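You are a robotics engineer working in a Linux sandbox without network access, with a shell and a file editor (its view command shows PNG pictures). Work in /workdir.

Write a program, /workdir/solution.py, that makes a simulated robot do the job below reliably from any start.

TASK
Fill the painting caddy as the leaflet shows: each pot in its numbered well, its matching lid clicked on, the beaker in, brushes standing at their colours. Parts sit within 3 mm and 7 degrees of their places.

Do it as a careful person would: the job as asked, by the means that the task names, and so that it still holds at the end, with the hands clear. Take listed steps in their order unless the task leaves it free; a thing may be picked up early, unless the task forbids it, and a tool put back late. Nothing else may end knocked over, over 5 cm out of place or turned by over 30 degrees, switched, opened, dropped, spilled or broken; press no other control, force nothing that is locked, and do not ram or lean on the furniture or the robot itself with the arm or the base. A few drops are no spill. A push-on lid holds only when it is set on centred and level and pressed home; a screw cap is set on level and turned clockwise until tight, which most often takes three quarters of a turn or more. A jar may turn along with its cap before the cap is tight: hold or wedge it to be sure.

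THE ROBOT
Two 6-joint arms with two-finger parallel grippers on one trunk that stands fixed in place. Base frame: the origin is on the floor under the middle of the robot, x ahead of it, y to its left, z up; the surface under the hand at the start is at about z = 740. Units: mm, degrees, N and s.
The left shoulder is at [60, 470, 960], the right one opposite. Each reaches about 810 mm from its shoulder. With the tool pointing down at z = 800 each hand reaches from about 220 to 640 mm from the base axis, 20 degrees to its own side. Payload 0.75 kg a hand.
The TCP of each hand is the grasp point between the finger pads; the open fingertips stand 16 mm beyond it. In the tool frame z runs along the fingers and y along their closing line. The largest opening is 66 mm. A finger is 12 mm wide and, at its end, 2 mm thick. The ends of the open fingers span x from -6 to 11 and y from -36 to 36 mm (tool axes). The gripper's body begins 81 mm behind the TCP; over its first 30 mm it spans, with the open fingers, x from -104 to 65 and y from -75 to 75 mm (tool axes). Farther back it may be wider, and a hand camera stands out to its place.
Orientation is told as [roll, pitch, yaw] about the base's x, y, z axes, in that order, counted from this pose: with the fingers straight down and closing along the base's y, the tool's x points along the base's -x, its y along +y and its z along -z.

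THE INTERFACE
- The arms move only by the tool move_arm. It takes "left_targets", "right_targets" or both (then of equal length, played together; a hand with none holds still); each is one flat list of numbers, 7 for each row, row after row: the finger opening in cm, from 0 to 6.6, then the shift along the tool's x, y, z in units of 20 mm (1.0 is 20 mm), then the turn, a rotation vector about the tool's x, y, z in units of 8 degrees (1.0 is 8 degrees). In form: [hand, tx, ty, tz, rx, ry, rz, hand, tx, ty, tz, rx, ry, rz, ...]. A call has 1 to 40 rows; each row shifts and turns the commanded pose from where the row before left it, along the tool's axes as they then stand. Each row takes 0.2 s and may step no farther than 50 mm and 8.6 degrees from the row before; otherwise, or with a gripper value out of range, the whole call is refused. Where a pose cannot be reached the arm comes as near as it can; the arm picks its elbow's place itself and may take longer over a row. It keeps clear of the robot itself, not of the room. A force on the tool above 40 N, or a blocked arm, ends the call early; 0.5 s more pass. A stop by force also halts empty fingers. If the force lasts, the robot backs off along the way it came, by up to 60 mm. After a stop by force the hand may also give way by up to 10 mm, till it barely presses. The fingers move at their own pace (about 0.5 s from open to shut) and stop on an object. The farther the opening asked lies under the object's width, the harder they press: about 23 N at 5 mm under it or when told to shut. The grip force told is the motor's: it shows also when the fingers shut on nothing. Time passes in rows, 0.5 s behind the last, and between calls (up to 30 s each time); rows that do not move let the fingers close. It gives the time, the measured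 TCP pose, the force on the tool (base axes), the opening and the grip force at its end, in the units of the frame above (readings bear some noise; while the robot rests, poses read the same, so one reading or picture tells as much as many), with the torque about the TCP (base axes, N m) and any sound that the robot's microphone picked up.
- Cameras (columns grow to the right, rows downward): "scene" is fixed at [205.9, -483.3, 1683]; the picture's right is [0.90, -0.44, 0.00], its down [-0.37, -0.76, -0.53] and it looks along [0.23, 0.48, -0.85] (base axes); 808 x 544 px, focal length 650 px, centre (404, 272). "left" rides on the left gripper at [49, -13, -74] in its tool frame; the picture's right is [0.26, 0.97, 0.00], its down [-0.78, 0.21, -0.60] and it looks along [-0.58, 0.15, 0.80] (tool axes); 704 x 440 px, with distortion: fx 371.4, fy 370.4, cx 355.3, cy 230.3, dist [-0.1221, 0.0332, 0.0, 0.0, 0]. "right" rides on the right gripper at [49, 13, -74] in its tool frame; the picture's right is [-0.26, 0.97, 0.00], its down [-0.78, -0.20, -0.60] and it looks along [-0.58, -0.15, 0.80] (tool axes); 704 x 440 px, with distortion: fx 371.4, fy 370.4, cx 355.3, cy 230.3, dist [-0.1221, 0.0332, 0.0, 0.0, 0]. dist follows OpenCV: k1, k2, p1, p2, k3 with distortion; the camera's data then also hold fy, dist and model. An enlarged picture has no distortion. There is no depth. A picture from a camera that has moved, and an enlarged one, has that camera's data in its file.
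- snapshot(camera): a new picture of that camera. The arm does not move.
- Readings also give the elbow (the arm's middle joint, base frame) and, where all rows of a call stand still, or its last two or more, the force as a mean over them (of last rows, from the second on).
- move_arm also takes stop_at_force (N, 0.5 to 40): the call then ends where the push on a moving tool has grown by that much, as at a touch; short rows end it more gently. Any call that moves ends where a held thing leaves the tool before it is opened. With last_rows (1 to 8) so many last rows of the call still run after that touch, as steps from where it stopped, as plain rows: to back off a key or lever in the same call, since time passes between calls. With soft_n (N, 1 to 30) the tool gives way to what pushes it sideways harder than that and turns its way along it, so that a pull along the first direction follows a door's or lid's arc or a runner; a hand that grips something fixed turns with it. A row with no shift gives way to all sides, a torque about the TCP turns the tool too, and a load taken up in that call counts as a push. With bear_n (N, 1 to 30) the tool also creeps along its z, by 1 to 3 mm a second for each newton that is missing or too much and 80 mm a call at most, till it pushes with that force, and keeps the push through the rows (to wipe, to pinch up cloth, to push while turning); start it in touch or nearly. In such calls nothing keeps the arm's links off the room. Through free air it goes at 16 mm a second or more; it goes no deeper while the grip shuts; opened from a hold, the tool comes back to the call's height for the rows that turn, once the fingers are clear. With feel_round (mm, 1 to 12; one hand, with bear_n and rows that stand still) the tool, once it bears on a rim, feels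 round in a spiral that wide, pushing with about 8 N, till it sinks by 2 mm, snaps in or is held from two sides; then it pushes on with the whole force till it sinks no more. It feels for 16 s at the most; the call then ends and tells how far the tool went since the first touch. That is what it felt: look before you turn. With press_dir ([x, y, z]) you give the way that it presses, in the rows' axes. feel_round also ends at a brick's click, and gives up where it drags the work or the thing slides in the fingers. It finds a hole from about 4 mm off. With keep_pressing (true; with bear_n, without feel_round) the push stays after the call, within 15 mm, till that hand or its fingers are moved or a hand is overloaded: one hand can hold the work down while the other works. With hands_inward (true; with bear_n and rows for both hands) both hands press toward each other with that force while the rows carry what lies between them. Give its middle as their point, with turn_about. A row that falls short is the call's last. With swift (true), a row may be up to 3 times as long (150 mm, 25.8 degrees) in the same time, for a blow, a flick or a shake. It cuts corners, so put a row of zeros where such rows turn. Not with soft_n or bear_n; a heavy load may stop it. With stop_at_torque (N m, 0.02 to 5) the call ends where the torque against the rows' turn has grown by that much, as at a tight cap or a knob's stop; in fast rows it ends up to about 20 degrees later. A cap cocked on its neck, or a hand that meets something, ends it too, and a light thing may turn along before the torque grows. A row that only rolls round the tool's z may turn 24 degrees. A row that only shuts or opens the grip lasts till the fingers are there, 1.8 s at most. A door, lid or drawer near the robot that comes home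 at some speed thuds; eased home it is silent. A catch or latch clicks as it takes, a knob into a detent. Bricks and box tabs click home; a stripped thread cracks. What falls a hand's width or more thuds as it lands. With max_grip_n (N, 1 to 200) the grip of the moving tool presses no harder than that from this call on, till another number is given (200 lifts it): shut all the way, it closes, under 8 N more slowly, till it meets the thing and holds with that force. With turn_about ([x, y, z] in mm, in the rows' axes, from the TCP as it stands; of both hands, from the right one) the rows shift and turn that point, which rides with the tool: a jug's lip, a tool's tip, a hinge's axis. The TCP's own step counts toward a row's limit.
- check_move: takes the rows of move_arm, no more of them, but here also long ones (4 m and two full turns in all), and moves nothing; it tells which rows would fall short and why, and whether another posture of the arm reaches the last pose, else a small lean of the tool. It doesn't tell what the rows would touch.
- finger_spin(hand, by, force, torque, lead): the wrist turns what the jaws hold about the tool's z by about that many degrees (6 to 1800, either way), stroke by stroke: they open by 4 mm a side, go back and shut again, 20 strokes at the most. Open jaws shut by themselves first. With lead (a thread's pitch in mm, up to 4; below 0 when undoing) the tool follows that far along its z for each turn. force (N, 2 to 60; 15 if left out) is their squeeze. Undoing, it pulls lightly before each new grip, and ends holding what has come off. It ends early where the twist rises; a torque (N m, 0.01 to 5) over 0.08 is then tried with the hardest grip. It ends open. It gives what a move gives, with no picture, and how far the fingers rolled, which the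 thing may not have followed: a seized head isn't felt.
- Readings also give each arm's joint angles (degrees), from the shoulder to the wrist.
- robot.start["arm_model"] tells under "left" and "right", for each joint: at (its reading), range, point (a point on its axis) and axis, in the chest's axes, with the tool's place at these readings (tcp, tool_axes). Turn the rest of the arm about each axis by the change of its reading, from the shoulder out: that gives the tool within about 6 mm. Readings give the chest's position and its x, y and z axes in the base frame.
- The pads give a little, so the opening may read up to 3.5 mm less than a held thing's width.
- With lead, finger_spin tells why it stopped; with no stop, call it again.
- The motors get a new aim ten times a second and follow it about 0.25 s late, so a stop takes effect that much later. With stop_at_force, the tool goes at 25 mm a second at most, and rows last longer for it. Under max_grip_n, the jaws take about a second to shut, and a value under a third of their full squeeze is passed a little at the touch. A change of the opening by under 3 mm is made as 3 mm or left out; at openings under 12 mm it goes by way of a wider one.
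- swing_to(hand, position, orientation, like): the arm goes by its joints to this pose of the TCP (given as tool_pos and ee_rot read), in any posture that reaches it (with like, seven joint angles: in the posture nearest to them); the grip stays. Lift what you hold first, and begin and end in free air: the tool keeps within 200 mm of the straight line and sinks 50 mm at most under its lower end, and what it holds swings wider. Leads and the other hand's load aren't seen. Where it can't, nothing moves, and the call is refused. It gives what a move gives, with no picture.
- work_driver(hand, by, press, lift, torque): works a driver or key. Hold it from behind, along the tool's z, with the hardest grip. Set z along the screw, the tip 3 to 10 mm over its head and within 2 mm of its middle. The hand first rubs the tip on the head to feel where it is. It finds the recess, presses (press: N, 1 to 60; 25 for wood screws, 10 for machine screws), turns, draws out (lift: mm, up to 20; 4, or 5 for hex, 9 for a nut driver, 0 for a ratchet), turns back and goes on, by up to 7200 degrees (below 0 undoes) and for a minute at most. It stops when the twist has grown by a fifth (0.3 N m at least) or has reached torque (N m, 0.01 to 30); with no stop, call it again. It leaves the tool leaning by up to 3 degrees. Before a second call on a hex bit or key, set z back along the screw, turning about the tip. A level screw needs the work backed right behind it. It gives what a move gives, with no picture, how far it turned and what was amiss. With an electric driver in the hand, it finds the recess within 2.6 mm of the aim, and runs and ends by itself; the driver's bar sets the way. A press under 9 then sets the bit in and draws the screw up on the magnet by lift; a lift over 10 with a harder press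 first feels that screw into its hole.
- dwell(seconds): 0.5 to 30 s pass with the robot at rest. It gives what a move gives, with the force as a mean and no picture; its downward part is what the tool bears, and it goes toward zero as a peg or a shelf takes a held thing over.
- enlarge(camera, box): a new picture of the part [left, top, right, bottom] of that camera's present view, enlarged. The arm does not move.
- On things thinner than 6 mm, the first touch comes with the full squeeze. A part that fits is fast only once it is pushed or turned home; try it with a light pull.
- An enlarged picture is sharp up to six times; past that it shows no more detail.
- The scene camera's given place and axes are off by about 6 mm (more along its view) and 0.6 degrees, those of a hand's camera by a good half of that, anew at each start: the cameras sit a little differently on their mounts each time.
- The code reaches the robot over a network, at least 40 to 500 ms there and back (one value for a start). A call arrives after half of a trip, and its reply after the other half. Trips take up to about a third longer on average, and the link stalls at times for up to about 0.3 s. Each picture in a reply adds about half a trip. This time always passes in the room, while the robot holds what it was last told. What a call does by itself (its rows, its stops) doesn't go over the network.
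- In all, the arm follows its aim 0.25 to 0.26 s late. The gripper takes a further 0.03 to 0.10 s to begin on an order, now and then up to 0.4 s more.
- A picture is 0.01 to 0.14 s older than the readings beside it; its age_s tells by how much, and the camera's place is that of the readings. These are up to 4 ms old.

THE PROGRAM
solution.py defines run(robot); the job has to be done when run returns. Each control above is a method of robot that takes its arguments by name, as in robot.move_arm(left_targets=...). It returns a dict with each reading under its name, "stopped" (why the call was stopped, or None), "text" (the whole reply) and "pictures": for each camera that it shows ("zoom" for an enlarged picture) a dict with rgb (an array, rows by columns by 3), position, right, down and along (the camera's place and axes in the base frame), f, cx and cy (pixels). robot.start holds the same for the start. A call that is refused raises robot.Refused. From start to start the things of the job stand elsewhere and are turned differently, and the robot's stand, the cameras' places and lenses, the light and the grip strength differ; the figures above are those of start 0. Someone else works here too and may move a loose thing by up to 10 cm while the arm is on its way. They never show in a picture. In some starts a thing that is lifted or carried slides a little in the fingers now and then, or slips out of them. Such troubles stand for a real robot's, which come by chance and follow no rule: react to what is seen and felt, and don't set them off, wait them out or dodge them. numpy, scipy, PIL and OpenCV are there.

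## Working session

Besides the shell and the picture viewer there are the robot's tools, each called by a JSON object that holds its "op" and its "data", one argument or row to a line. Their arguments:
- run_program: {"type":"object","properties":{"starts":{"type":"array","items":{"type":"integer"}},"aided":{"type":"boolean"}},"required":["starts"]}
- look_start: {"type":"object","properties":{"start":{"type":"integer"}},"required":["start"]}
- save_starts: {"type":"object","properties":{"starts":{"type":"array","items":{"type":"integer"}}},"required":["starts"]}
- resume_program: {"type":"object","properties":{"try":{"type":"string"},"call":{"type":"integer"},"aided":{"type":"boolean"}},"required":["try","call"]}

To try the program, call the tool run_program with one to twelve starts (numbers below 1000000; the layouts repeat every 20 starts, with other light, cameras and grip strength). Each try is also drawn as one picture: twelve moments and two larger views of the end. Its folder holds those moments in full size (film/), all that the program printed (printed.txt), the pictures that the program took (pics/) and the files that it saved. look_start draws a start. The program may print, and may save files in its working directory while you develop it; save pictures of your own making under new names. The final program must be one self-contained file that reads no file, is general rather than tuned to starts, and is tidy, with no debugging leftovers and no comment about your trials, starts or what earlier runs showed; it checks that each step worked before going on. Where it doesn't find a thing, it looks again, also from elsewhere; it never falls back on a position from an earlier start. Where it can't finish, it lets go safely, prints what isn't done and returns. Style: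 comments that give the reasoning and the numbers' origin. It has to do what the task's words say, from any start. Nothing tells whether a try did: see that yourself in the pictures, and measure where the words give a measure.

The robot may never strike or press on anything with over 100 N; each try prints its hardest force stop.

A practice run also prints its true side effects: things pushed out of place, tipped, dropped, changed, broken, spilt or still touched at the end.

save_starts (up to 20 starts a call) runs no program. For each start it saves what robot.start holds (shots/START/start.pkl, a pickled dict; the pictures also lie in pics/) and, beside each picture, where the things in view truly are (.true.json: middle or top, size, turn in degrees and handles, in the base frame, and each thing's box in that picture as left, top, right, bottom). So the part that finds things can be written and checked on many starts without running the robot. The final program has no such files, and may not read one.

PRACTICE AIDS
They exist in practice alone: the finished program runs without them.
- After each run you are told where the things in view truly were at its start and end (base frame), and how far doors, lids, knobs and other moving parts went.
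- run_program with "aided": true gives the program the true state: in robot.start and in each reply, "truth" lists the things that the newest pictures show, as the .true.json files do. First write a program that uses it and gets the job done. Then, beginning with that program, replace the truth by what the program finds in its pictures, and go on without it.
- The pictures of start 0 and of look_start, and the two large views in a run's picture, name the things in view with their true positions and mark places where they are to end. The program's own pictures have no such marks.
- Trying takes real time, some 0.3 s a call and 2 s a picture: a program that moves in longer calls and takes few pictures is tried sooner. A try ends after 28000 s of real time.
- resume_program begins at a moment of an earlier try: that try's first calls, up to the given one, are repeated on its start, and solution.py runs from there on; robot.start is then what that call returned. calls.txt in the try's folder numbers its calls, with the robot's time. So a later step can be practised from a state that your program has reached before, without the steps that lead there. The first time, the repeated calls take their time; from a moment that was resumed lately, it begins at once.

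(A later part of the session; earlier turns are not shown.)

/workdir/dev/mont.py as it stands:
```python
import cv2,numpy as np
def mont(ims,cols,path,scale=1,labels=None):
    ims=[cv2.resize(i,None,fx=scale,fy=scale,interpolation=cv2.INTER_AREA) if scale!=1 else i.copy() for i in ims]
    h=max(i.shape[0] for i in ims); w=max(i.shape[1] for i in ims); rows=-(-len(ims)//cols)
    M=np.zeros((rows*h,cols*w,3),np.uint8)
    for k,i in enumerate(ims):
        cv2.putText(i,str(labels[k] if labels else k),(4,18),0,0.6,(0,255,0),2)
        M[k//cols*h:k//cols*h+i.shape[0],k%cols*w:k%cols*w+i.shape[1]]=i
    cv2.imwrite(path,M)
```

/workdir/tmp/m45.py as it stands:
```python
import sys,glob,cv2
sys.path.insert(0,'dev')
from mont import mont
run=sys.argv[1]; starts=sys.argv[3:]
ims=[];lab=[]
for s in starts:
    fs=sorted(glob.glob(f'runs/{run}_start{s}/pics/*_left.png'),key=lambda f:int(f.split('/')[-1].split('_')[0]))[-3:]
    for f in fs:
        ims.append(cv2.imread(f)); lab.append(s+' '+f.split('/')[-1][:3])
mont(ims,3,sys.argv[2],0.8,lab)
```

View /workdir/tmp/m45a.png

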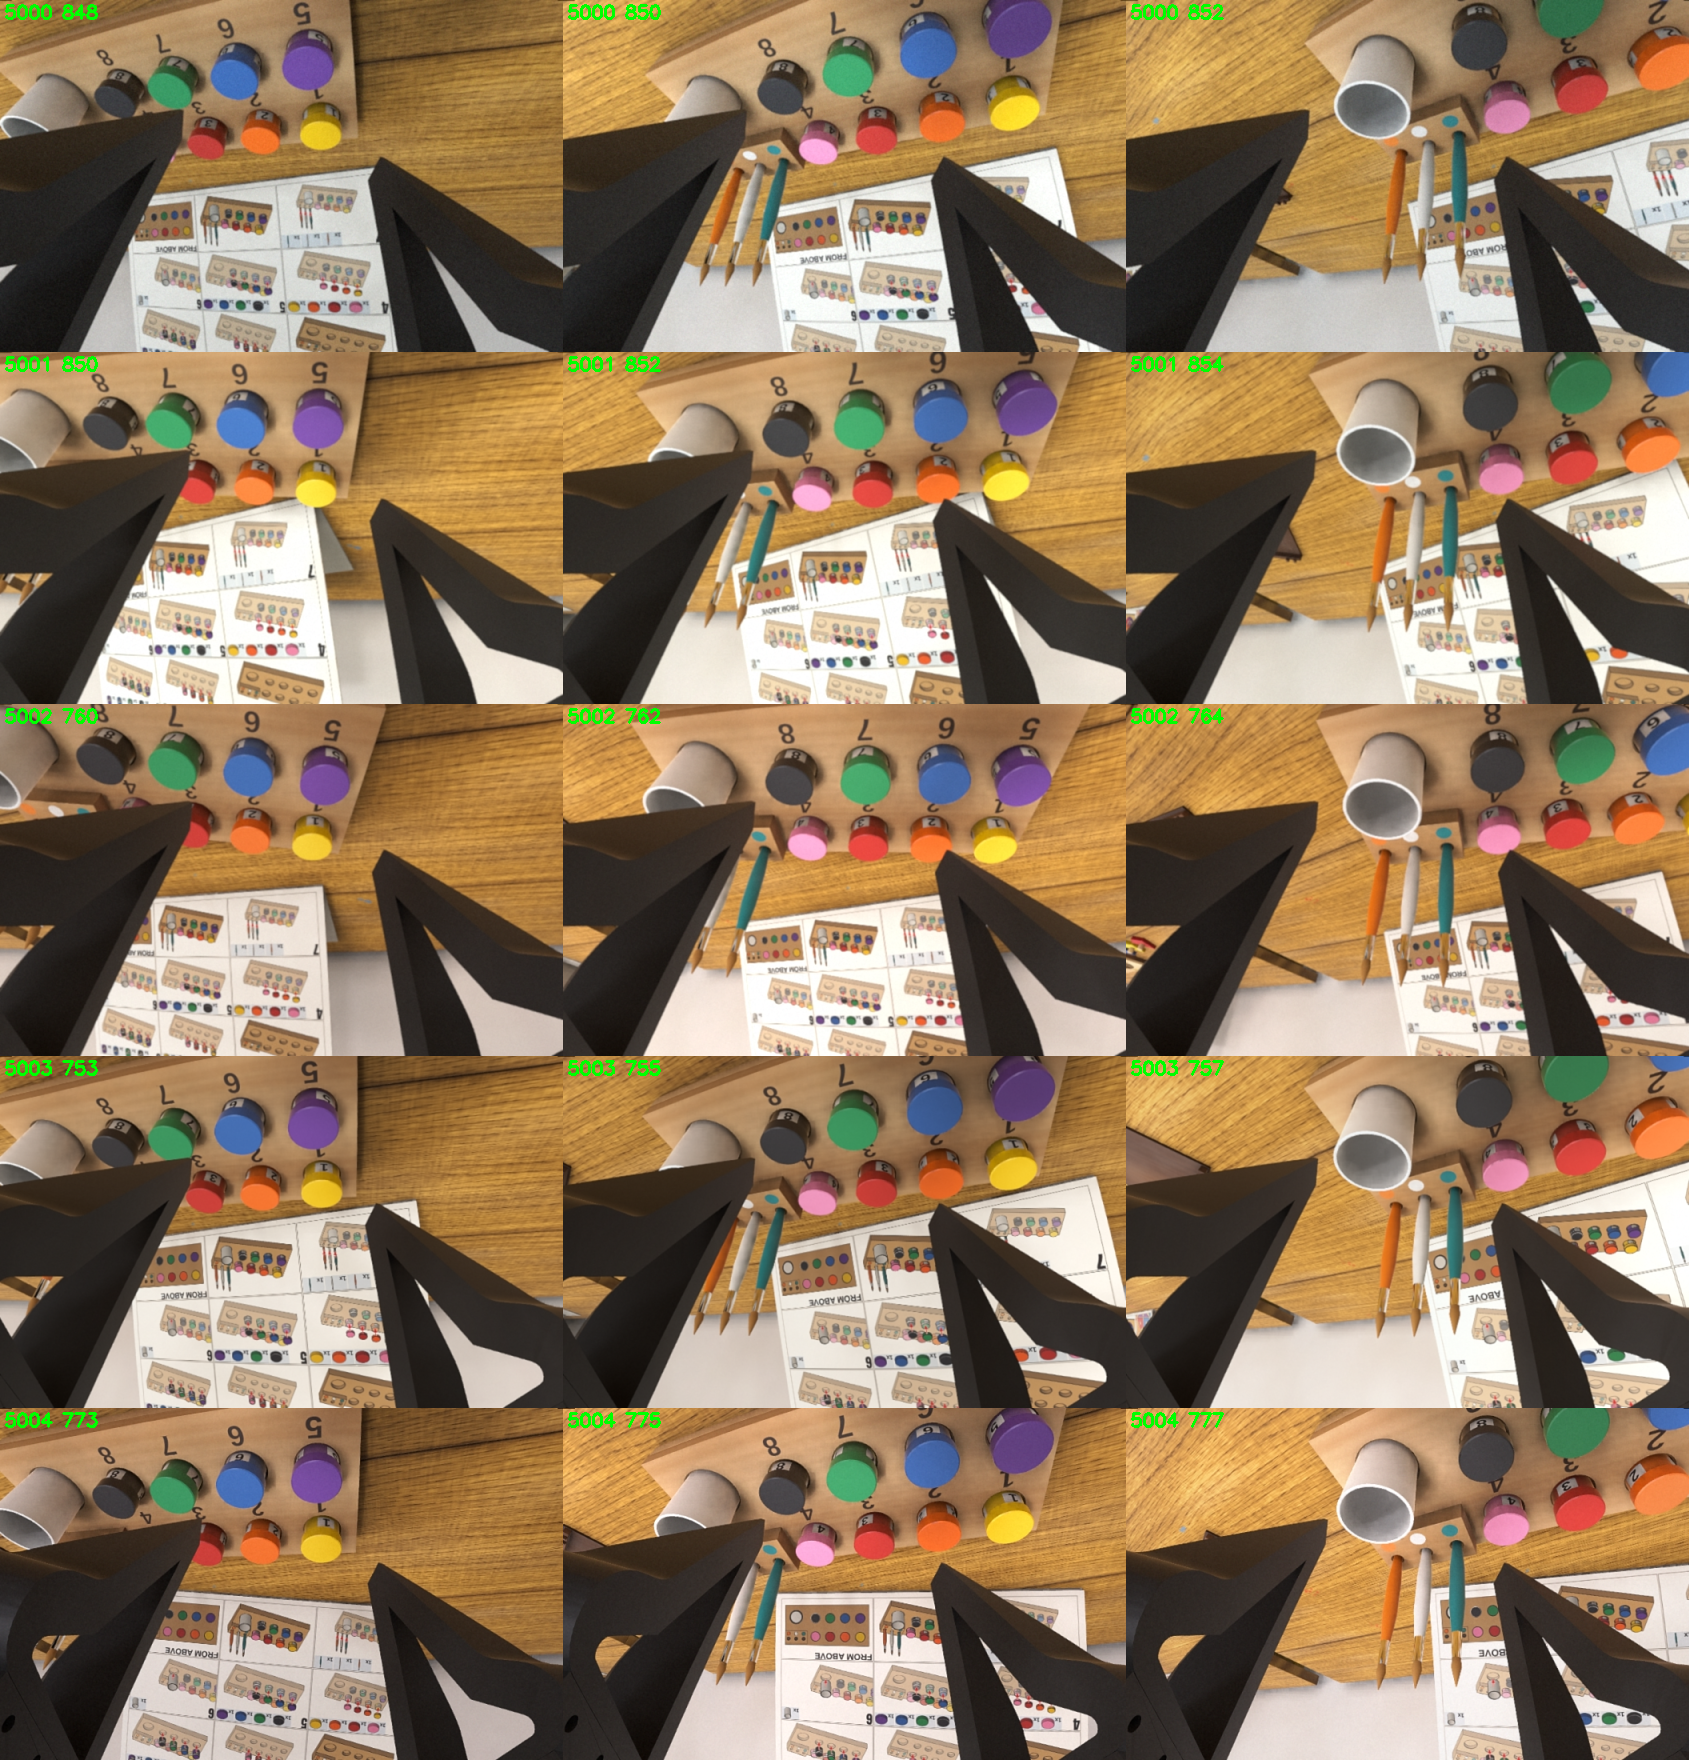

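View /workdir/tmp/m45b.png

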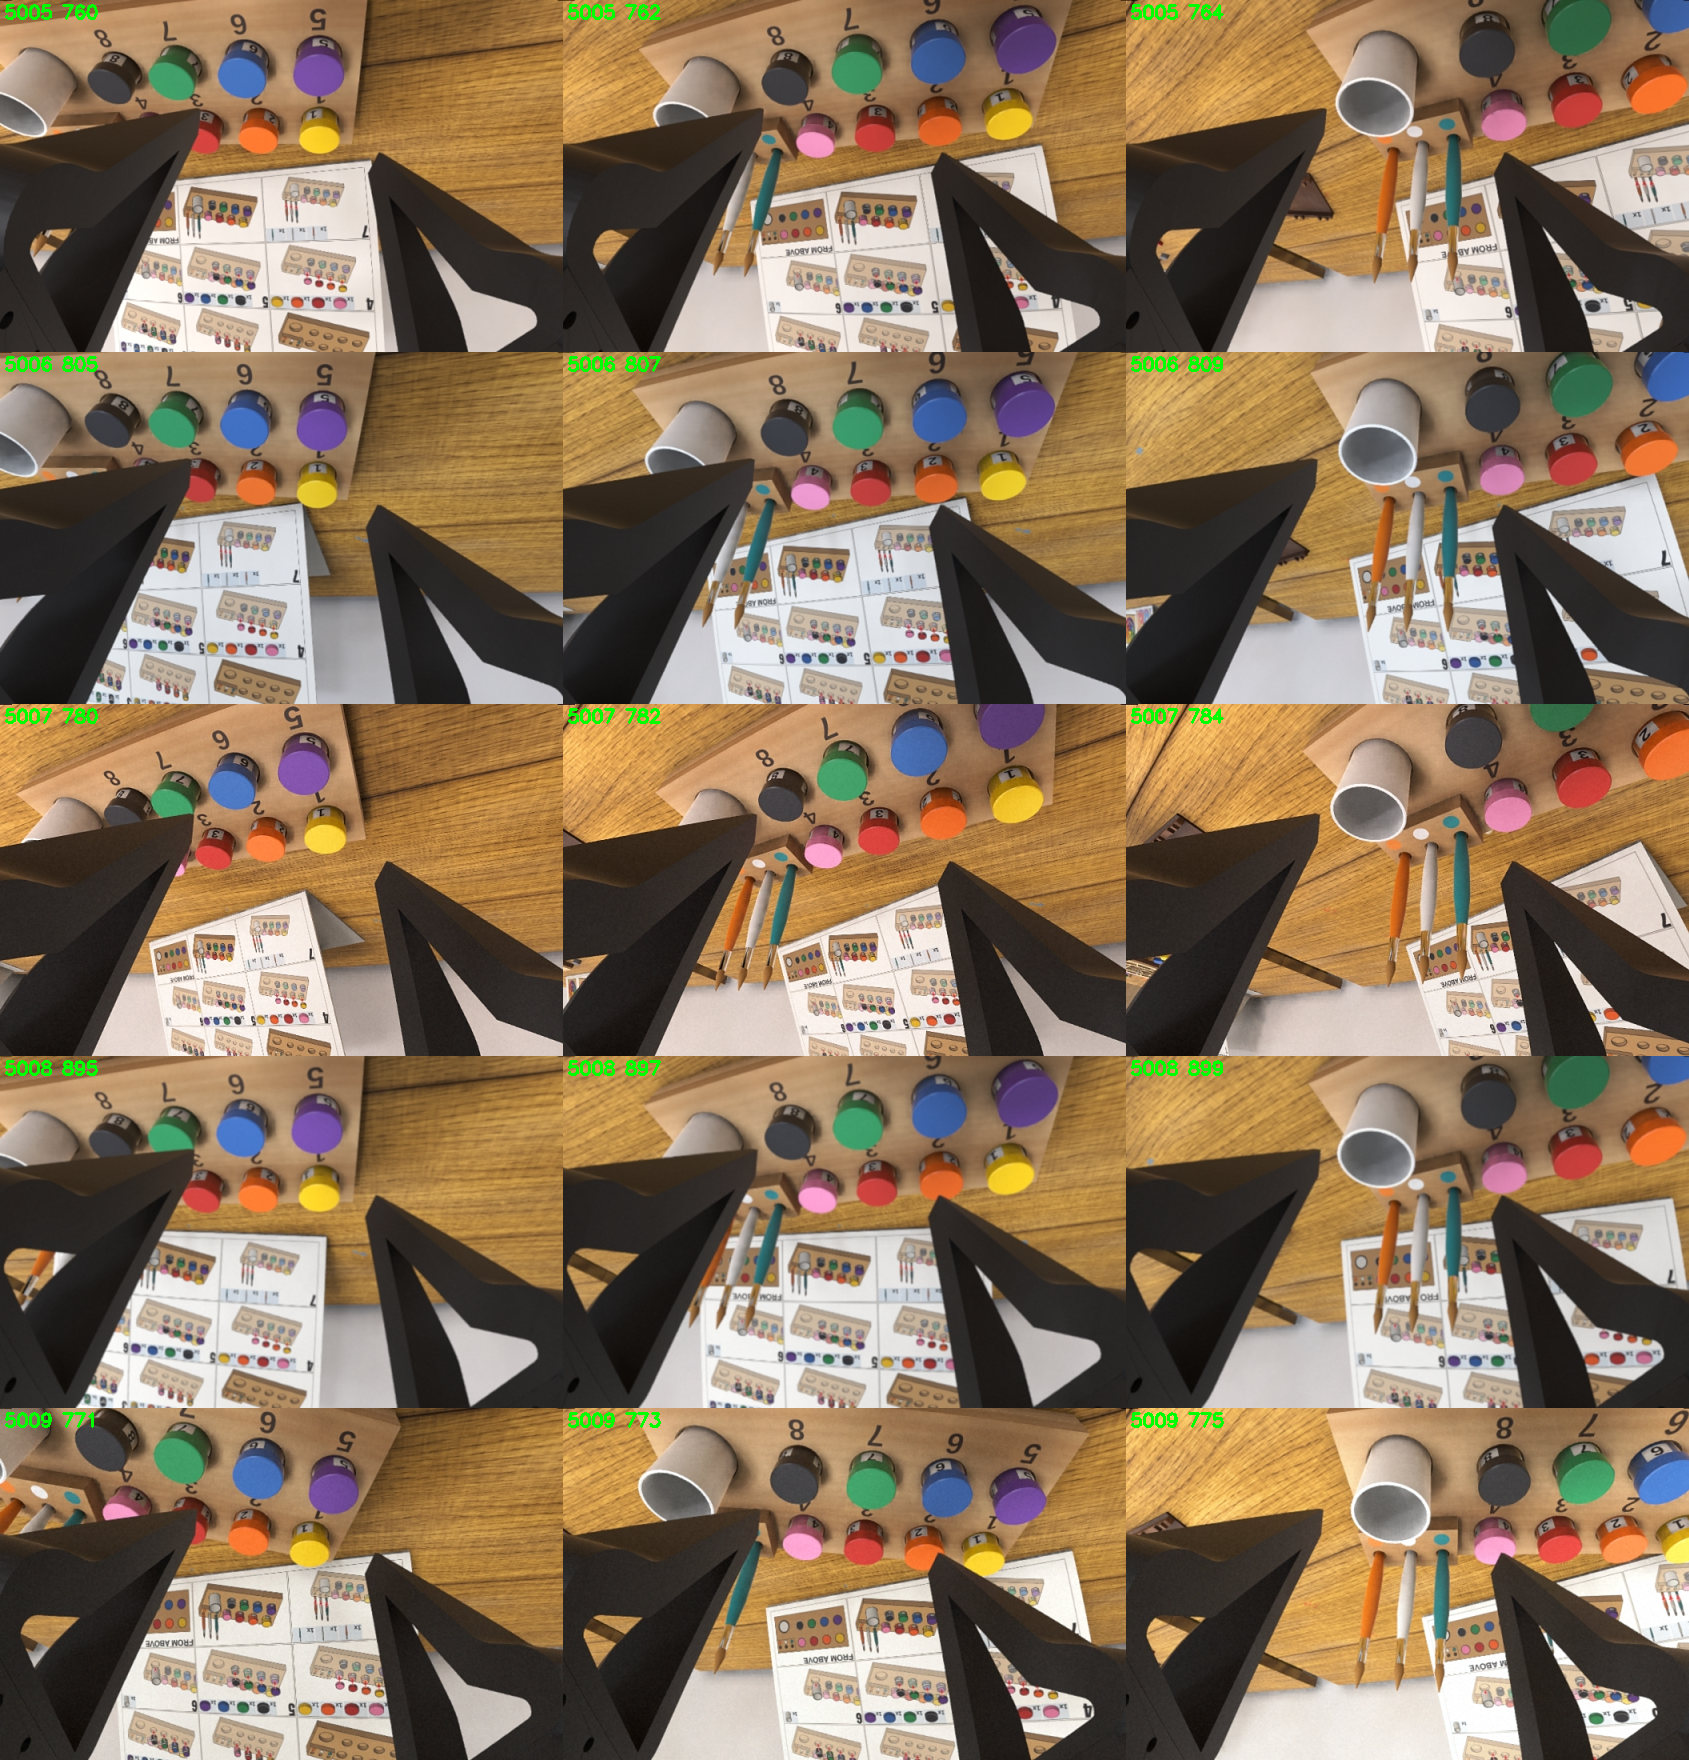

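{"op": "run_program", "data": {
  "starts": [5010,5011,5012,5013,5014,5015,5016,5017,5018,5019]
}}

```text
start 5010: the program ran to its end; ended at 1006 s after 734 calls; force stops 0; side effects: none; picture: runs/046_start5010/film.png
truly, at the start (base frame, mm): painting caddy middle [628.0, 90.0, 764.0], turned -91.0 degrees; yellow paint pot middle [545.0, 383.0, 758.0], turned -77.0 degrees; orange paint pot middle [443.0, 460.0, 758.0], turned -118.0 degrees; red paint pot middle [580.0, 527.0, 758.0], turned -34.0 degrees; pink paint pot middle [449.0, 217.0, 758.0], turned -127.0 degrees; purple paint pot middle [343.0, 469.0, 758.0], turned -132.0 degrees; blue paint pot middle [618.0, 450.0, 758.0], turned -84.0 degrees; green paint pot middle [450.0, 368.0, 758.0], turned -143.0 degrees; black paint pot middle [492.0, 307.0, 758.0], turned -74.0 degrees; rinse beaker middle [766.0, 301.0, 775.0], turned -98.0 degrees; teal class brush middle [560.0, -314.0, 756.0], turned -121.0 degrees; white class brush middle [538.0, -352.0, 756.0], turned -121.0 degrees; orange class brush middle [583.0, -276.0, 756.0], turned -121.0 degrees; yellow pot lid middle [503.0, -56.0, 745.0], turned -71.0 degrees; orange pot lid middle [679.0, -111.0, 745.0], turned -83.0 degrees; red pot lid middle [328.0, -35.0, 745.0], turned -84.0 degrees
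truly, at the end (base frame, mm): painting caddy middle [605.0, 104.0, 764.0], turned -102.0 degrees; yellow paint pot middle [674.0, 220.0, 774.0], turned -88.0 degrees; orange paint pot middle [662.0, 166.0, 774.0], turned -129.0 degrees; red paint pot middle [650.0, 111.0, 774.0], turned -58.0 degrees; pink paint pot middle [638.0, 56.0, 774.0], turned -146.0 degrees; purple paint pot middle [607.0, 234.0, 774.0], turned -171.0 degrees; blue paint pot middle [596.0, 180.0, 774.0], turned -97.0 degrees; green paint pot middle [584.0, 125.0, 774.0], turned -175.0 degrees; black paint pot middle [572.0, 70.0, 774.0], turned -106.0 degrees; rinse beaker middle [552.0, -3.0, 791.0], turned -128.0 degrees; teal class brush middle [638.0, 9.0, 836.0], turned -22.0 degrees; white class brush middle [632.0, -21.0, 836.0], turned -68.0 degrees; orange class brush middle [626.0, -49.0, 836.0], turned -37.0 degrees; yellow pot lid middle [674.0, 220.0, 790.0], turned -35.0 degrees; orange pot lid middle [662.0, 166.0, 790.0], turned -66.0 degrees; red pot lid middle [650.0, 111.0, 790.0], turned -68.0 degrees
The caddy is filled.

start 5011: the program ran to its end; ended at 1006 s after 691 calls; force stops 0; side effects: none; picture: runs/046_start5011/film.png
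truly, at the start (base frame, mm): painting caddy middle [605.0, 101.0, 764.0], turned -70.0 degrees; yellow paint pot middle [531.0, 386.0, 758.0], turned -78.0 degrees; orange paint pot middle [410.0, 423.0, 758.0], turned -78.0 degrees; red paint pot middle [600.0, 521.0, 758.0], turned -69.0 degrees; pink paint pot middle [394.0, 310.0, 758.0], turned -117.0 degrees; purple paint pot middle [350.0, 501.0, 758.0], turned -101.0 degrees; blue paint pot middle [679.0, 435.0, 758.0], turned -88.0 degrees; green paint pot middle [594.0, 433.0, 758.0], turned -152.0 degrees; black paint pot middle [551.0, 323.0, 758.0], turned -51.0 degrees; rinse beaker middle [644.0, 326.0, 775.0], turned -88.0 degrees; teal class brush middle [427.0, -314.0, 756.0], turned -123.0 degrees; white class brush middle [403.0, -351.0, 756.0], turned -123.0 degrees; orange class brush middle [452.0, -277.0, 756.0], turned -123.0 degrees; yellow pot lid middle [401.0, -55.0, 745.0], turned -98.0 degrees; orange pot lid middle [690.0, -117.0, 745.0], turned -86.0 degrees; red pot lid middle [345.0, -28.0, 745.0], turned -91.0 degrees
truly, at the end (base frame, mm): painting caddy middle [576.0, 88.0, 764.0], turned -81.0 degrees; yellow paint pot middle [597.0, 220.0, 774.0], turned -93.0 degrees; orange paint pot middle [606.0, 165.0, 774.0], turned -101.0 degrees; red paint pot middle [615.0, 110.0, 774.0], turned -122.0 degrees; pink paint pot middle [624.0, 55.0, 774.0], turned -139.0 degrees; purple paint pot middle [530.0, 209.0, 774.0], turned -136.0 degrees; blue paint pot middle [539.0, 154.0, 774.0], turned -134.0 degrees; green paint pot middle [548.0, 99.0, 774.0], turned 160.0 degrees; black paint pot middle [557.0, 44.0, 774.0], turned -76.0 degrees; rinse beaker middle [565.0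, -31.0, 791.0], turned -120.0 degrees; teal class brush middle [642.0, 11.0, 836.0], turned -38.0 degrees; white class brush middle [646.0, -18.0, 836.0], turned -66.0 degrees; orange class brush middle [651.0, -48.0, 836.0], turned -40.0 degrees; yellow pot lid middle [597.0, 220.0, 790.0], turned -65.0 degrees; orange pot lid middle [606.0, 165.0, 790.0], turned -37.0 degrees; red pot lid middle [615.0, 110.0, 790.0], turned -79.0 degrees
A step has not worked: the yellow pot was no longer before the fingers.
The caddy is filled.

start 5012: the program ran to its end; ended at 973 s after 685 calls; force stops 0; side effects: none; picture: runs/046_start5012/film.png
truly, at the start (base frame, mm): painting caddy middle [559.0, 91.0, 764.0], turned -98.0 degrees; yellow paint pot middle [539.0, 377.0, 758.0], turned -45.0 degrees; orange paint pot middle [390.0, 341.0, 758.0], turned -97.0 degrees; red paint pot middle [626.0, 422.0, 758.0], turned -19.0 degrees; pink paint pot middle [380.0, 251.0, 758.0], turned -158.0 degrees; purple paint pot middle [512.0, 558.0, 758.0], turned -125.0 degrees; blue paint pot middle [499.0, 443.0, 758.0], turned -94.0 degrees; green paint pot middle [427.0, 415.0, 758.0], turned -94.0 degrees; black paint pot middle [481.0, 354.0, 758.0], turned -88.0 degrees; rinse beaker middle [709.0, 383.0, 775.0], turned -117.0 degrees; teal class brush middle [465.0, -315.0, 756.0], turned -76.0 degrees; white class brush middle [476.0, -357.0, 756.0], turned -76.0 degrees; orange class brush middle [454.0, -271.0, 756.0], turned -76.0 degrees; yellow pot lid middle [540.0, -176.0, 745.0], turned -85.0 degrees; orange pot lid middle [664.0, -115.0, 745.0], turned -90.0 degrees; red pot lid middle [334.0, -50.0, 745.0], turned -80.0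 degrees
truly, at the end (base frame, mm): painting caddy middle [559.0, 91.0, 764.0], turned -98.0 degrees; yellow paint pot middle [618.0, 213.0, 774.0], turned -44.0 degrees; orange paint pot middle [610.0, 157.0, 774.0], turned -122.0 degrees; red paint pot middle [602.0, 102.0, 774.0], turned -72.0 degrees; pink paint pot middle [595.0, 46.0, 774.0], turned -177.0 degrees; purple paint pot middle [550.0, 222.0, 774.0], turned -164.0 degrees; blue paint pot middle [543.0, 166.0, 774.0], turned -137.0 degrees; green paint pot middle [535.0, 111.0, 774.0], turned -137.0 degrees; black paint pot middle [528.0, 56.0, 774.0], turned -128.0 degrees; rinse beaker middle [514.0, -19.0, 791.0], turned -157.0 degrees; teal class brush middle [599.0, 0.0, 836.0], turned -37.0 degrees; white class brush middle [596.0, -30.0, 836.0], turned -63.0 degrees; orange class brush middle [591.0, -60.0, 836.0], turned -41.0 degrees; yellow pot lid middle [618.0, 213.0, 790.0], turned -32.0 degrees; orange pot lid middle [610.0, 157.0, 790.0], turned -55.0 degrees; red pot lid middle [602.0, 102.0, 790.0], turned -58.0 degrees
The caddy is filled.

start 5013: the program ran to its end; ended at 1168 s after 735 calls; force stops 0; side effects: none; picture: runs/046_start5013/film.png
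truly, at the start (base frame, mm): painting caddy middle [527.0, -16.0, 764.0], turned -90.0 degrees; yellow paint pot middle [568.0, 278.0, 758.0], turned -79.0 degrees; orange paint pot middle [368.0, 327.0, 758.0], turned -98.0 degrees; red paint pot middle [651.0, 404.0, 758.0], turned -85.0 degrees; pink paint pot middle [444.0, 190.0, 758.0], turned -108.0 degrees; purple paint pot middle [381.0, 441.0, 758.0], turned -67.0 degrees; blue paint pot middle [595.0, 401.0, 758.0], turned -68.0 degrees; green paint pot middle [464.0, 305.0, 758.0], turned -103.0 degrees; black paint pot middle [585.0, 190.0, 758.0], turned -104.0 degrees; rinse beaker middle [659.0, 148.0, 775.0], turned -54.0 degrees; teal class brush middle [572.0, -418.0, 756.0], turned -106.0 degrees; white class brush middle [561.0, -460.0, 756.0], turned -106.0 degrees; orange class brush middle [584.0, -375.0, 756.0], turned -106.0 degrees; yellow pot lid middle [520.0, -304.0, 745.0], turned -88.0 degrees; orange pot lid middle [648.0, -116.0, 745.0], turned -101.0 degrees; red pot lid middle [352.0, -100.0, 745.0], turned -59.0 degrees
truly, at the end (base frame, mm): painting caddy middle [517.0, 7.0, 764.0], turned -101.0 degrees; yellow paint pot middle [581.0, 125.0, 774.0], turned -91.0 degrees; orange paint pot middle [571.0, 70.0, 774.0], turned -126.0 degrees; red paint pot middle [561.0, 15.0, 774.0], turned -135.0 degrees; pink paint pot middle [551.0, -40.0, 774.0], turned -132.0 degrees; purple paint pot middle [515.0, 137.0, 774.0], turned -99.0 degrees; blue paint pot middle [505.0, 82.0, 774.0], turned -115.0 degrees; green paint pot middle [495.0, 27.0, 774.0], turned -126.0 degrees; black paint pot middle [484.0, -28.0, 774.0], turned -127.0 degrees; rinse beaker middle [466.0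, -102.0, 791.0], turned -81.0 degrees; teal class brush middle [553.0, -87.0, 836.0], turned -23.0 degrees; white class brush middle [547.0, -116.0, 836.0], turned -69.0 degrees; orange class brush middle [541.0, -146.0, 836.0], turned -72.0 degrees; yellow pot lid middle [581.0, 125.0, 790.0], turned -74.0 degrees; orange pot lid middle [571.0, 70.0, 790.0], turned -59.0 degrees; red pot lid middle [561.0, 15.0, 790.0], turned -49.0 degrees
The caddy is filled.

start 5014: the program ran to its end; ended at 999 s after 695 calls; force stops 0; side effects: none; picture: runs/046_start5014/film.png
truly, at the start (base frame, mm): painting caddy middle [598.0, 105.0, 764.0], turned -100.0 degrees; yellow paint pot middle [644.0, 426.0, 758.0], turned -58.0 degrees; orange paint pot middle [373.0, 335.0, 758.0], turned -138.0 degrees; red paint pot middle [524.0, 512.0, 758.0], turned -20.0 degrees; pink paint pot middle [402.0, 206.0, 758.0], turned -116.0 degrees; purple paint pot middle [416.0, 471.0, 758.0], turned -127.0 degrees; blue paint pot middle [584.0, 474.0, 758.0], turned -62.0 degrees; green paint pot middle [521.0, 441.0, 758.0], turned -90.0 degrees; black paint pot middle [475.0, 328.0, 758.0], turned -109.0 degrees; rinse beaker middle [600.0, 332.0, 775.0], turned -101.0 degrees; teal class brush middle [538.0, -349.0, 756.0], turned -90.0 degrees; white class brush middle [538.0, -393.0, 756.0], turned -90.0 degrees; orange class brush middle [538.0, -304.0, 756.0], turned -90.0 degrees; yellow pot lid middle [518.0, -184.0, 745.0], turned -92.0 degrees; orange pot lid middle [691.0, -120.0, 745.0], turned -93.0 degrees; red pot lid middle [362.0, -39.0, 745.0], turned -64.0 degrees
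truly, at the end (base frame, mm): painting caddy middle [597.0, 105.0, 764.0], turned -100.0 degrees; yellow paint pot middle [660.0, 224.0, 774.0], turned -60.0 degrees; orange paint pot middle [651.0, 169.0, 774.0], turned -127.0 degrees; red paint pot middle [642.0, 114.0, 774.0], turned -43.0 degrees; pink paint pot middle [633.0, 58.0, 774.0], turned -99.0 degrees; purple paint pot middle [594.0, 235.0, 774.0], turned -153.0 degrees; blue paint pot middle [584.0, 180.0, 774.0], turned -106.0 degrees; green paint pot middle [575.0, 125.0, 774.0], turned -135.0 degrees; black paint pot middle [565.0, 70.0, 774.0], turned -142.0 degrees; rinse beaker middle [548.0, -4.0, 791.0], turned -130.0 degrees; teal class brush middle [634.0, 12.0, 836.0], turned -22.0 degrees; white class brush middle [630.0, -18.0, 836.0], turned -64.0 degrees; orange class brush middle [624.0, -47.0, 836.0], turned -43.0 degrees; yellow pot lid middle [660.0, 224.0, 790.0], turned -36.0 degrees; orange pot lid middle [651.0, 169.0, 790.0], turned -71.0 degrees; red pot lid middle [642.0, 114.0, 790.0], turned -53.0 degrees
The caddy is filled.

start 5015: the program ran to its end; ended at 1050 s after 703 calls; force stops 0; side effects: none; picture: runs/046_start5015/film.png
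truly, at the start (base frame, mm): painting caddy middle [554.0, 104.0, 764.0], turned -83.0 degrees; yellow paint pot middle [546.0, 387.0, 758.0], turned -86.0 degrees; orange paint pot middle [407.0, 381.0, 758.0], turned -144.0 degrees; red paint pot middle [632.0, 538.0, 758.0], turned -26.0 degrees; pink paint pot middle [366.0, 263.0, 758.0], turned -124.0 degrees; purple paint pot middle [551.0, 534.0, 758.0], turned -118.0 degrees; blue paint pot middle [479.0, 466.0, 758.0], turned -48.0 degrees; green paint pot middle [440.0, 307.0, 758.0], turned -99.0 degrees; black paint pot middle [500.0, 319.0, 758.0], turned -99.0 degrees; rinse beaker middle [631.0, 369.0, 775.0], turned -55.0 degrees; teal class brush middle [588.0, -309.0, 756.0], turned -103.0 degrees; white class brush middle [579.0, -352.0, 756.0], turned -103.0 degrees; orange class brush middle [598.0, -265.0, 756.0], turned -103.0 degrees; yellow pot lid middle [418.0, -49.0, 745.0], turned -101.0 degrees; orange pot lid middle [666.0, -116.0, 745.0], turned -92.0 degrees; red pot lid middle [344.0, -50.0, 745.0], turned -65.0 degrees
truly, at the end (base frame, mm): painting caddy middle [554.0, 104.0, 764.0], turned -83.0 degrees; yellow paint pot middle [581.0, 236.0, 774.0], turned -102.0 degrees; orange paint pot middle [587.0, 181.0, 774.0], turned -154.0 degrees; red paint pot middle [593.0, 125.0, 774.0], turned -67.0 degrees; pink paint pot middle [600.0, 70.0, 774.0], turned -139.0 degrees; purple paint pot middle [512.0, 228.0, 774.0], turned -141.0 degrees; blue paint pot middle [519.0, 173.0, 774.0], turned -95.0 degrees; green paint pot middle [526.0, 117.0, 774.0], turned -112.0 degrees; black paint pot middle [533.0, 61.0, 774.0], turned -122.0 degrees; rinse beaker middle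 [538.0, -15.0, 791.0], turned -91.0 degrees; teal class brush middle [616.0, 25.0, 836.0], turned -34.0 degrees; white class brush middle [619.0, -5.0, 836.0], turned -52.0 degrees; orange class brush middle [623.0, -35.0, 836.0], turned -40.0 degrees; yellow pot lid middle [581.0, 236.0, 790.0], turned -69.0 degrees; orange pot lid middle [587.0, 181.0, 790.0], turned -43.0 degrees; red pot lid middle [593.0, 125.0, 790.0], turned -36.0 degrees
The caddy is filled.

start 5016: the program ran to its end; ended at 1218 s after 790 calls; force stops 0; side effects: none; picture: runs/046_start5016/film.png
truly, at the start (base frame, mm): painting caddy middle [569.0, 96.0, 764.0], turned -103.0 degrees; yellow paint pot middle [619.0, 431.0, 758.0], turned -43.0 degrees; orange paint pot middle [401.0, 364.0, 758.0], turned -104.0 degrees; red paint pot middle [584.0, 524.0, 758.0], turned -35.0 degrees; pink paint pot middle [392.0, 267.0, 758.0], turned -121.0 degrees; purple paint pot middle [359.0, 519.0, 758.0], turned -95.0 degrees; blue paint pot middle [459.0, 449.0, 758.0], turned -59.0 degrees; green paint pot middle [456.0, 373.0, 758.0], turned -90.0 degrees; black paint pot middle [530.0, 348.0, 758.0], turned -99.0 degrees; rinse beaker middle [767.0, 347.0, 775.0], turned -68.0 degrees; teal class brush middle [590.0, -326.0, 756.0], turned -93.0 degrees; white class brush middle [588.0, -370.0, 756.0], turned -93.0 degrees; orange class brush middle [592.0, -281.0, 756.0], turned -93.0 degrees; yellow pot lid middle [536.0, -215.0, 745.0], turned -70.0 degrees; orange pot lid middle [668.0, -128.0, 745.0], turned -97.0 degrees; red pot lid middle [376.0, -63.0, 745.0], turned -94.0 degrees
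truly, at the end (base frame, mm): painting caddy middle [569.0, 96.0, 764.0], turned -103.0 degrees; yellow paint pot middle [639.0, 211.0, 774.0], turned -63.0 degrees; orange paint pot middle [626.0, 157.0, 774.0], turned -100.0 degrees; red paint pot middle [613.0, 102.0, 774.0], turned -60.0 degrees; pink paint pot middle [600.0, 48.0, 774.0], turned -159.0 degrees; purple paint pot middle [573.0, 227.0, 774.0], turned -130.0 degrees; blue paint pot middle [560.0, 172.0, 774.0], turned -72.0 degrees; green paint pot middle [547.0, 117.0, 774.0], turned -128.0 degrees; black paint pot middle [535.0, 62.0, 774.0], turned -139.0 degrees; rinse beaker middle [513.0, -10.0, 791.0], turned -104.0 degrees; teal class brush middle [601.0, 1.0, 836.0], turned -64.0 degrees; white class brush middle [593.0, -28.0, 836.0], turned -38.0 degrees; orange class brush middle [587.0, -58.0, 836.0], turned -66.0 degrees; yellow pot lid middle [639.0, 211.0, 790.0], turned -42.0 degrees; orange pot lid middle [626.0, 157.0, 790.0], turned -63.0 degrees; red pot lid middle [613.0, 102.0, 790.0], turned -98.0 degrees
The caddy is filled.

start 5017: the program ran to its end; ended at 1176 s after 685 calls; force stops 0; side effects: none; picture: runs/046_start5017/film.png
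truly, at the start (base frame, mm): painting caddy middle [577.0, 86.0, 764.0], turned -87.0 degrees; yellow paint pot middle [557.0, 388.0, 758.0], turned -51.0 degrees; orange paint pot middle [432.0, 444.0, 758.0], turned -76.0 degrees; red paint pot middle [595.0, 538.0, 758.0], turned -18.0 degrees; pink paint pot middle [389.0, 277.0, 758.0], turned -138.0 degrees; purple paint pot middle [466.0, 508.0, 758.0], turned -79.0 degrees; blue paint pot middle [534.0, 462.0, 758.0], turned -72.0 degrees; green paint pot middle [455.0, 349.0, 758.0], turned -114.0 degrees; black paint pot middle [452.0, 236.0, 758.0], turned -108.0 degrees; rinse beaker middle [761.0, 356.0, 775.0], turned -63.0 degrees; teal class brush middle [558.0, -319.0, 756.0], turned -90.0 degrees; white class brush middle [557.0, -363.0, 756.0], turned -90.0 degrees; orange class brush middle [558.0, -274.0, 756.0], turned -90.0 degrees; yellow pot lid middle [514.0, -210.0, 745.0], turned -96.0 degrees; orange pot lid middle [674.0, -130.0, 745.0], turned -86.0 degrees; red pot lid middle [401.0, -128.0, 745.0], turned -106.0 degrees
truly, at the end (base frame, mm): painting caddy middle [577.0, 86.0, 764.0], turned -87.0 degrees; yellow paint pot middle [611.0, 216.0, 774.0], turned -66.0 degrees; orange paint pot middle [614.0, 160.0, 774.0], turned -115.0 degrees; red paint pot middle [619.0, 104.0, 774.0], turned -73.0 degrees; pink paint pot middle [622.0, 49.0, 774.0], turned -158.0 degrees; purple paint pot middle [544.0, 212.0, 774.0], turned -125.0 degrees; blue paint pot middle [547.0, 157.0, 774.0], turned -119.0 degrees; green paint pot middle [551.0, 100.0, 774.0], turned -137.0 degrees; black paint pot middle [554.0, 45.0, 774.0], turned -118.0 degrees; rinse beaker middle [554.0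, -31.0, 791.0], turned -99.0 degrees; teal class brush middle [635.0, 4.0, 836.0], turned -37.0 degrees; white class brush middle [636.0, -26.0, 836.0], turned -50.0 degrees; orange class brush middle [639.0, -57.0, 836.0], turned -67.0 degrees; yellow pot lid middle [611.0, 216.0, 790.0], turned -44.0 degrees; orange pot lid middle [614.0, 160.0, 790.0], turned -36.0 degrees; red pot lid middle [619.0, 104.0, 790.0], turned -94.0 degrees
The caddy is filled.

start 5018: the program ran to its end; ended at 968 s after 644 calls; force stops 0; side effects: none; picture: runs/046_start5018/film.png
truly, at the start (base frame, mm): painting caddy middle [556.0, 84.0, 764.0], turned -86.0 degrees; yellow paint pot middle [595.0, 429.0, 758.0], turned -90.0 degrees; orange paint pot middle [381.0, 420.0, 758.0], turned -91.0 degrees; red paint pot middle [613.0, 486.0, 758.0], turned -43.0 degrees; pink paint pot middle [332.0, 228.0, 758.0], turned -111.0 degrees; purple paint pot middle [513.0, 554.0, 758.0], turned -67.0 degrees; blue paint pot middle [495.0, 480.0, 758.0], turned -30.0 degrees; green paint pot middle [423.0, 347.0, 758.0], turned -132.0 degrees; black paint pot middle [501.0, 291.0, 758.0], turned -105.0 degrees; rinse beaker middle [653.0, 305.0, 775.0], turned -113.0 degrees; teal class brush middle [543.0, -341.0, 756.0], turned -72.0 degrees; white class brush middle [557.0, -383.0, 756.0], turned -72.0 degrees; orange class brush middle [530.0, -298.0, 756.0], turned -72.0 degrees; yellow pot lid middle [526.0, -179.0, 745.0], turned -93.0 degrees; orange pot lid middle [685.0, -116.0, 745.0], turned -93.0 degrees; red pot lid middle [371.0, -2.0, 745.0], turned -107.0 degrees
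truly, at the end (base frame, mm): painting caddy middle [555.0, 84.0, 764.0], turned -86.0 degrees; yellow paint pot middle [589.0, 214.0, 774.0], turned -95.0 degrees; orange paint pot middle [593.0, 158.0, 774.0], turned -127.0 degrees; red paint pot middle [596.0, 103.0, 774.0], turned -79.0 degrees; pink paint pot middle [600.0, 46.0, 774.0], turned -124.0 degrees; purple paint pot middle [521.0, 210.0, 774.0], turned -91.0 degrees; blue paint pot middle [525.0, 153.0, 774.0], turned -64.0 degrees; black paint pot middle [532.0, 42.0, 774.0], turned -126.0 degrees; rinse beaker middle [533.0, -34.0, 791.0], turned -144.0 degrees; teal class brush middle [613.0, 2.0, 836.0], turned -8.0 degrees; white class brush middle [615.0, -28.0, 836.0], turned -26.0 degrees; orange class brush middle [617.0, -58.0, 836.0], turned -37.0 degrees; yellow pot lid middle [589.0, 214.0, 790.0], turned -46.0 degrees; orange pot lid middle [593.0, 158.0, 790.0], turned -79.0 degrees; red pot lid middle [596.0, 103.0, 790.0], turned -101.0 degrees; pink pot lid middle [600.0, 46.0, 790.0], turned -22.0 degrees
The caddy is filled.

start 5019: the program ran to its end; ended at 1218 s after 789 calls; force stops 0; side effects: none; picture: runs/046_start5019/film.png
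truly, at the start (base frame, mm): painting caddy middle [626.0, 100.0, 764.0], turned -80.0 degrees; yellow paint pot middle [572.0, 387.0, 758.0], turned -80.0 degrees; orange paint pot middle [370.0, 465.0, 758.0], turned -74.0 degrees; red paint pot middle [575.0, 559.0, 758.0], turned -83.0 degrees; pink paint pot middle [392.0, 250.0, 758.0], turned -94.0 degrees; purple paint pot middle [388.0, 408.0, 758.0], turned -110.0 degrees; blue paint pot middle [547.0, 462.0, 758.0], turned -75.0 degrees; green paint pot middle [502.0, 380.0, 758.0], turned -95.0 degrees; black paint pot middle [448.0, 251.0, 758.0], turned -87.0 degrees; rinse beaker middle [664.0, 332.0, 775.0], turned -87.0 degrees; teal class brush middle [471.0, -338.0, 756.0], turned -88.0 degrees; white class brush middle [473.0, -382.0, 756.0], turned -88.0 degrees; orange class brush middle [470.0, -293.0, 756.0], turned -88.0 degrees; yellow pot lid middle [522.0, -186.0, 745.0], turned -106.0 degrees; orange pot lid middle [651.0, -131.0, 745.0], turned -90.0 degrees; red pot lid middle [397.0, -88.0, 745.0], turned -74.0 degrees
truly, at the end (base frame, mm): painting caddy middle [594.0, 106.0, 764.0], turned -96.0 degrees; yellow paint pot middle [648.0, 229.0, 774.0], turned -88.0 degrees; orange paint pot middle [643.0, 174.0, 774.0], turned -86.0 degrees; red paint pot middle [637.0, 119.0, 774.0], turned -139.0 degrees; pink paint pot middle [632.0, 62.0, 774.0], turned -111.0 degrees; purple paint pot middle [581.0, 236.0, 774.0], turned -109.0 degrees; blue paint pot middle [575.0, 180.0, 774.0], turned -118.0 degrees; green paint pot middle [569.0, 125.0, 774.0], turned -131.0 degrees; black paint pot middle [564.0, 69.0, 774.0], turned -110.0 degrees; rinse beaker middle [552.0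, -6.0, 791.0], turned -118.0 degrees; teal class brush middle [638.0, 16.0, 836.0], turned -36.0 degrees; white class brush middle [634.0, -14.0, 836.0], turned -69.0 degrees; orange class brush middle [631.0, -44.0, 836.0], turned -42.0 degrees; yellow pot lid middle [648.0, 229.0, 790.0], turned -41.0 degrees; orange pot lid middle [643.0, 174.0, 790.0], turned -59.0 degrees; red pot lid middle [637.0, 119.0, 790.0], turned -45.0 degrees
The caddy is filled.
```

```bash
cd /workdir; python3 tmp/m45.py 046 tmp/m46a.png 5010 5011 5012 5013 5014; python3 tmp/m45.py 046 tmp/m46b.png 5015 5016 5017 5018 5019; cat runs/046_start5011/printed.txt; grep -n -i "click" runs/046_start5018/calls.txt | head -20; head -5 runs/046_start5018/calls.txt; md5sum solution.py runs/046_start5018/solution.py
```

```text
A step has not worked: the yellow pot was no longer before the fingers.
The caddy is filled.
1 3.2 s move_arm
2 6.3 s move_arm
3 6.5 s snapshot
4 9.4 s move_arm
5 9.5 s snapshot
f77b9995d4456e6e21c42635ded52c9d  solution.py
f77b9995d4456e6e21c42635ded52c9d  runs/046_start5018/solution.py
```

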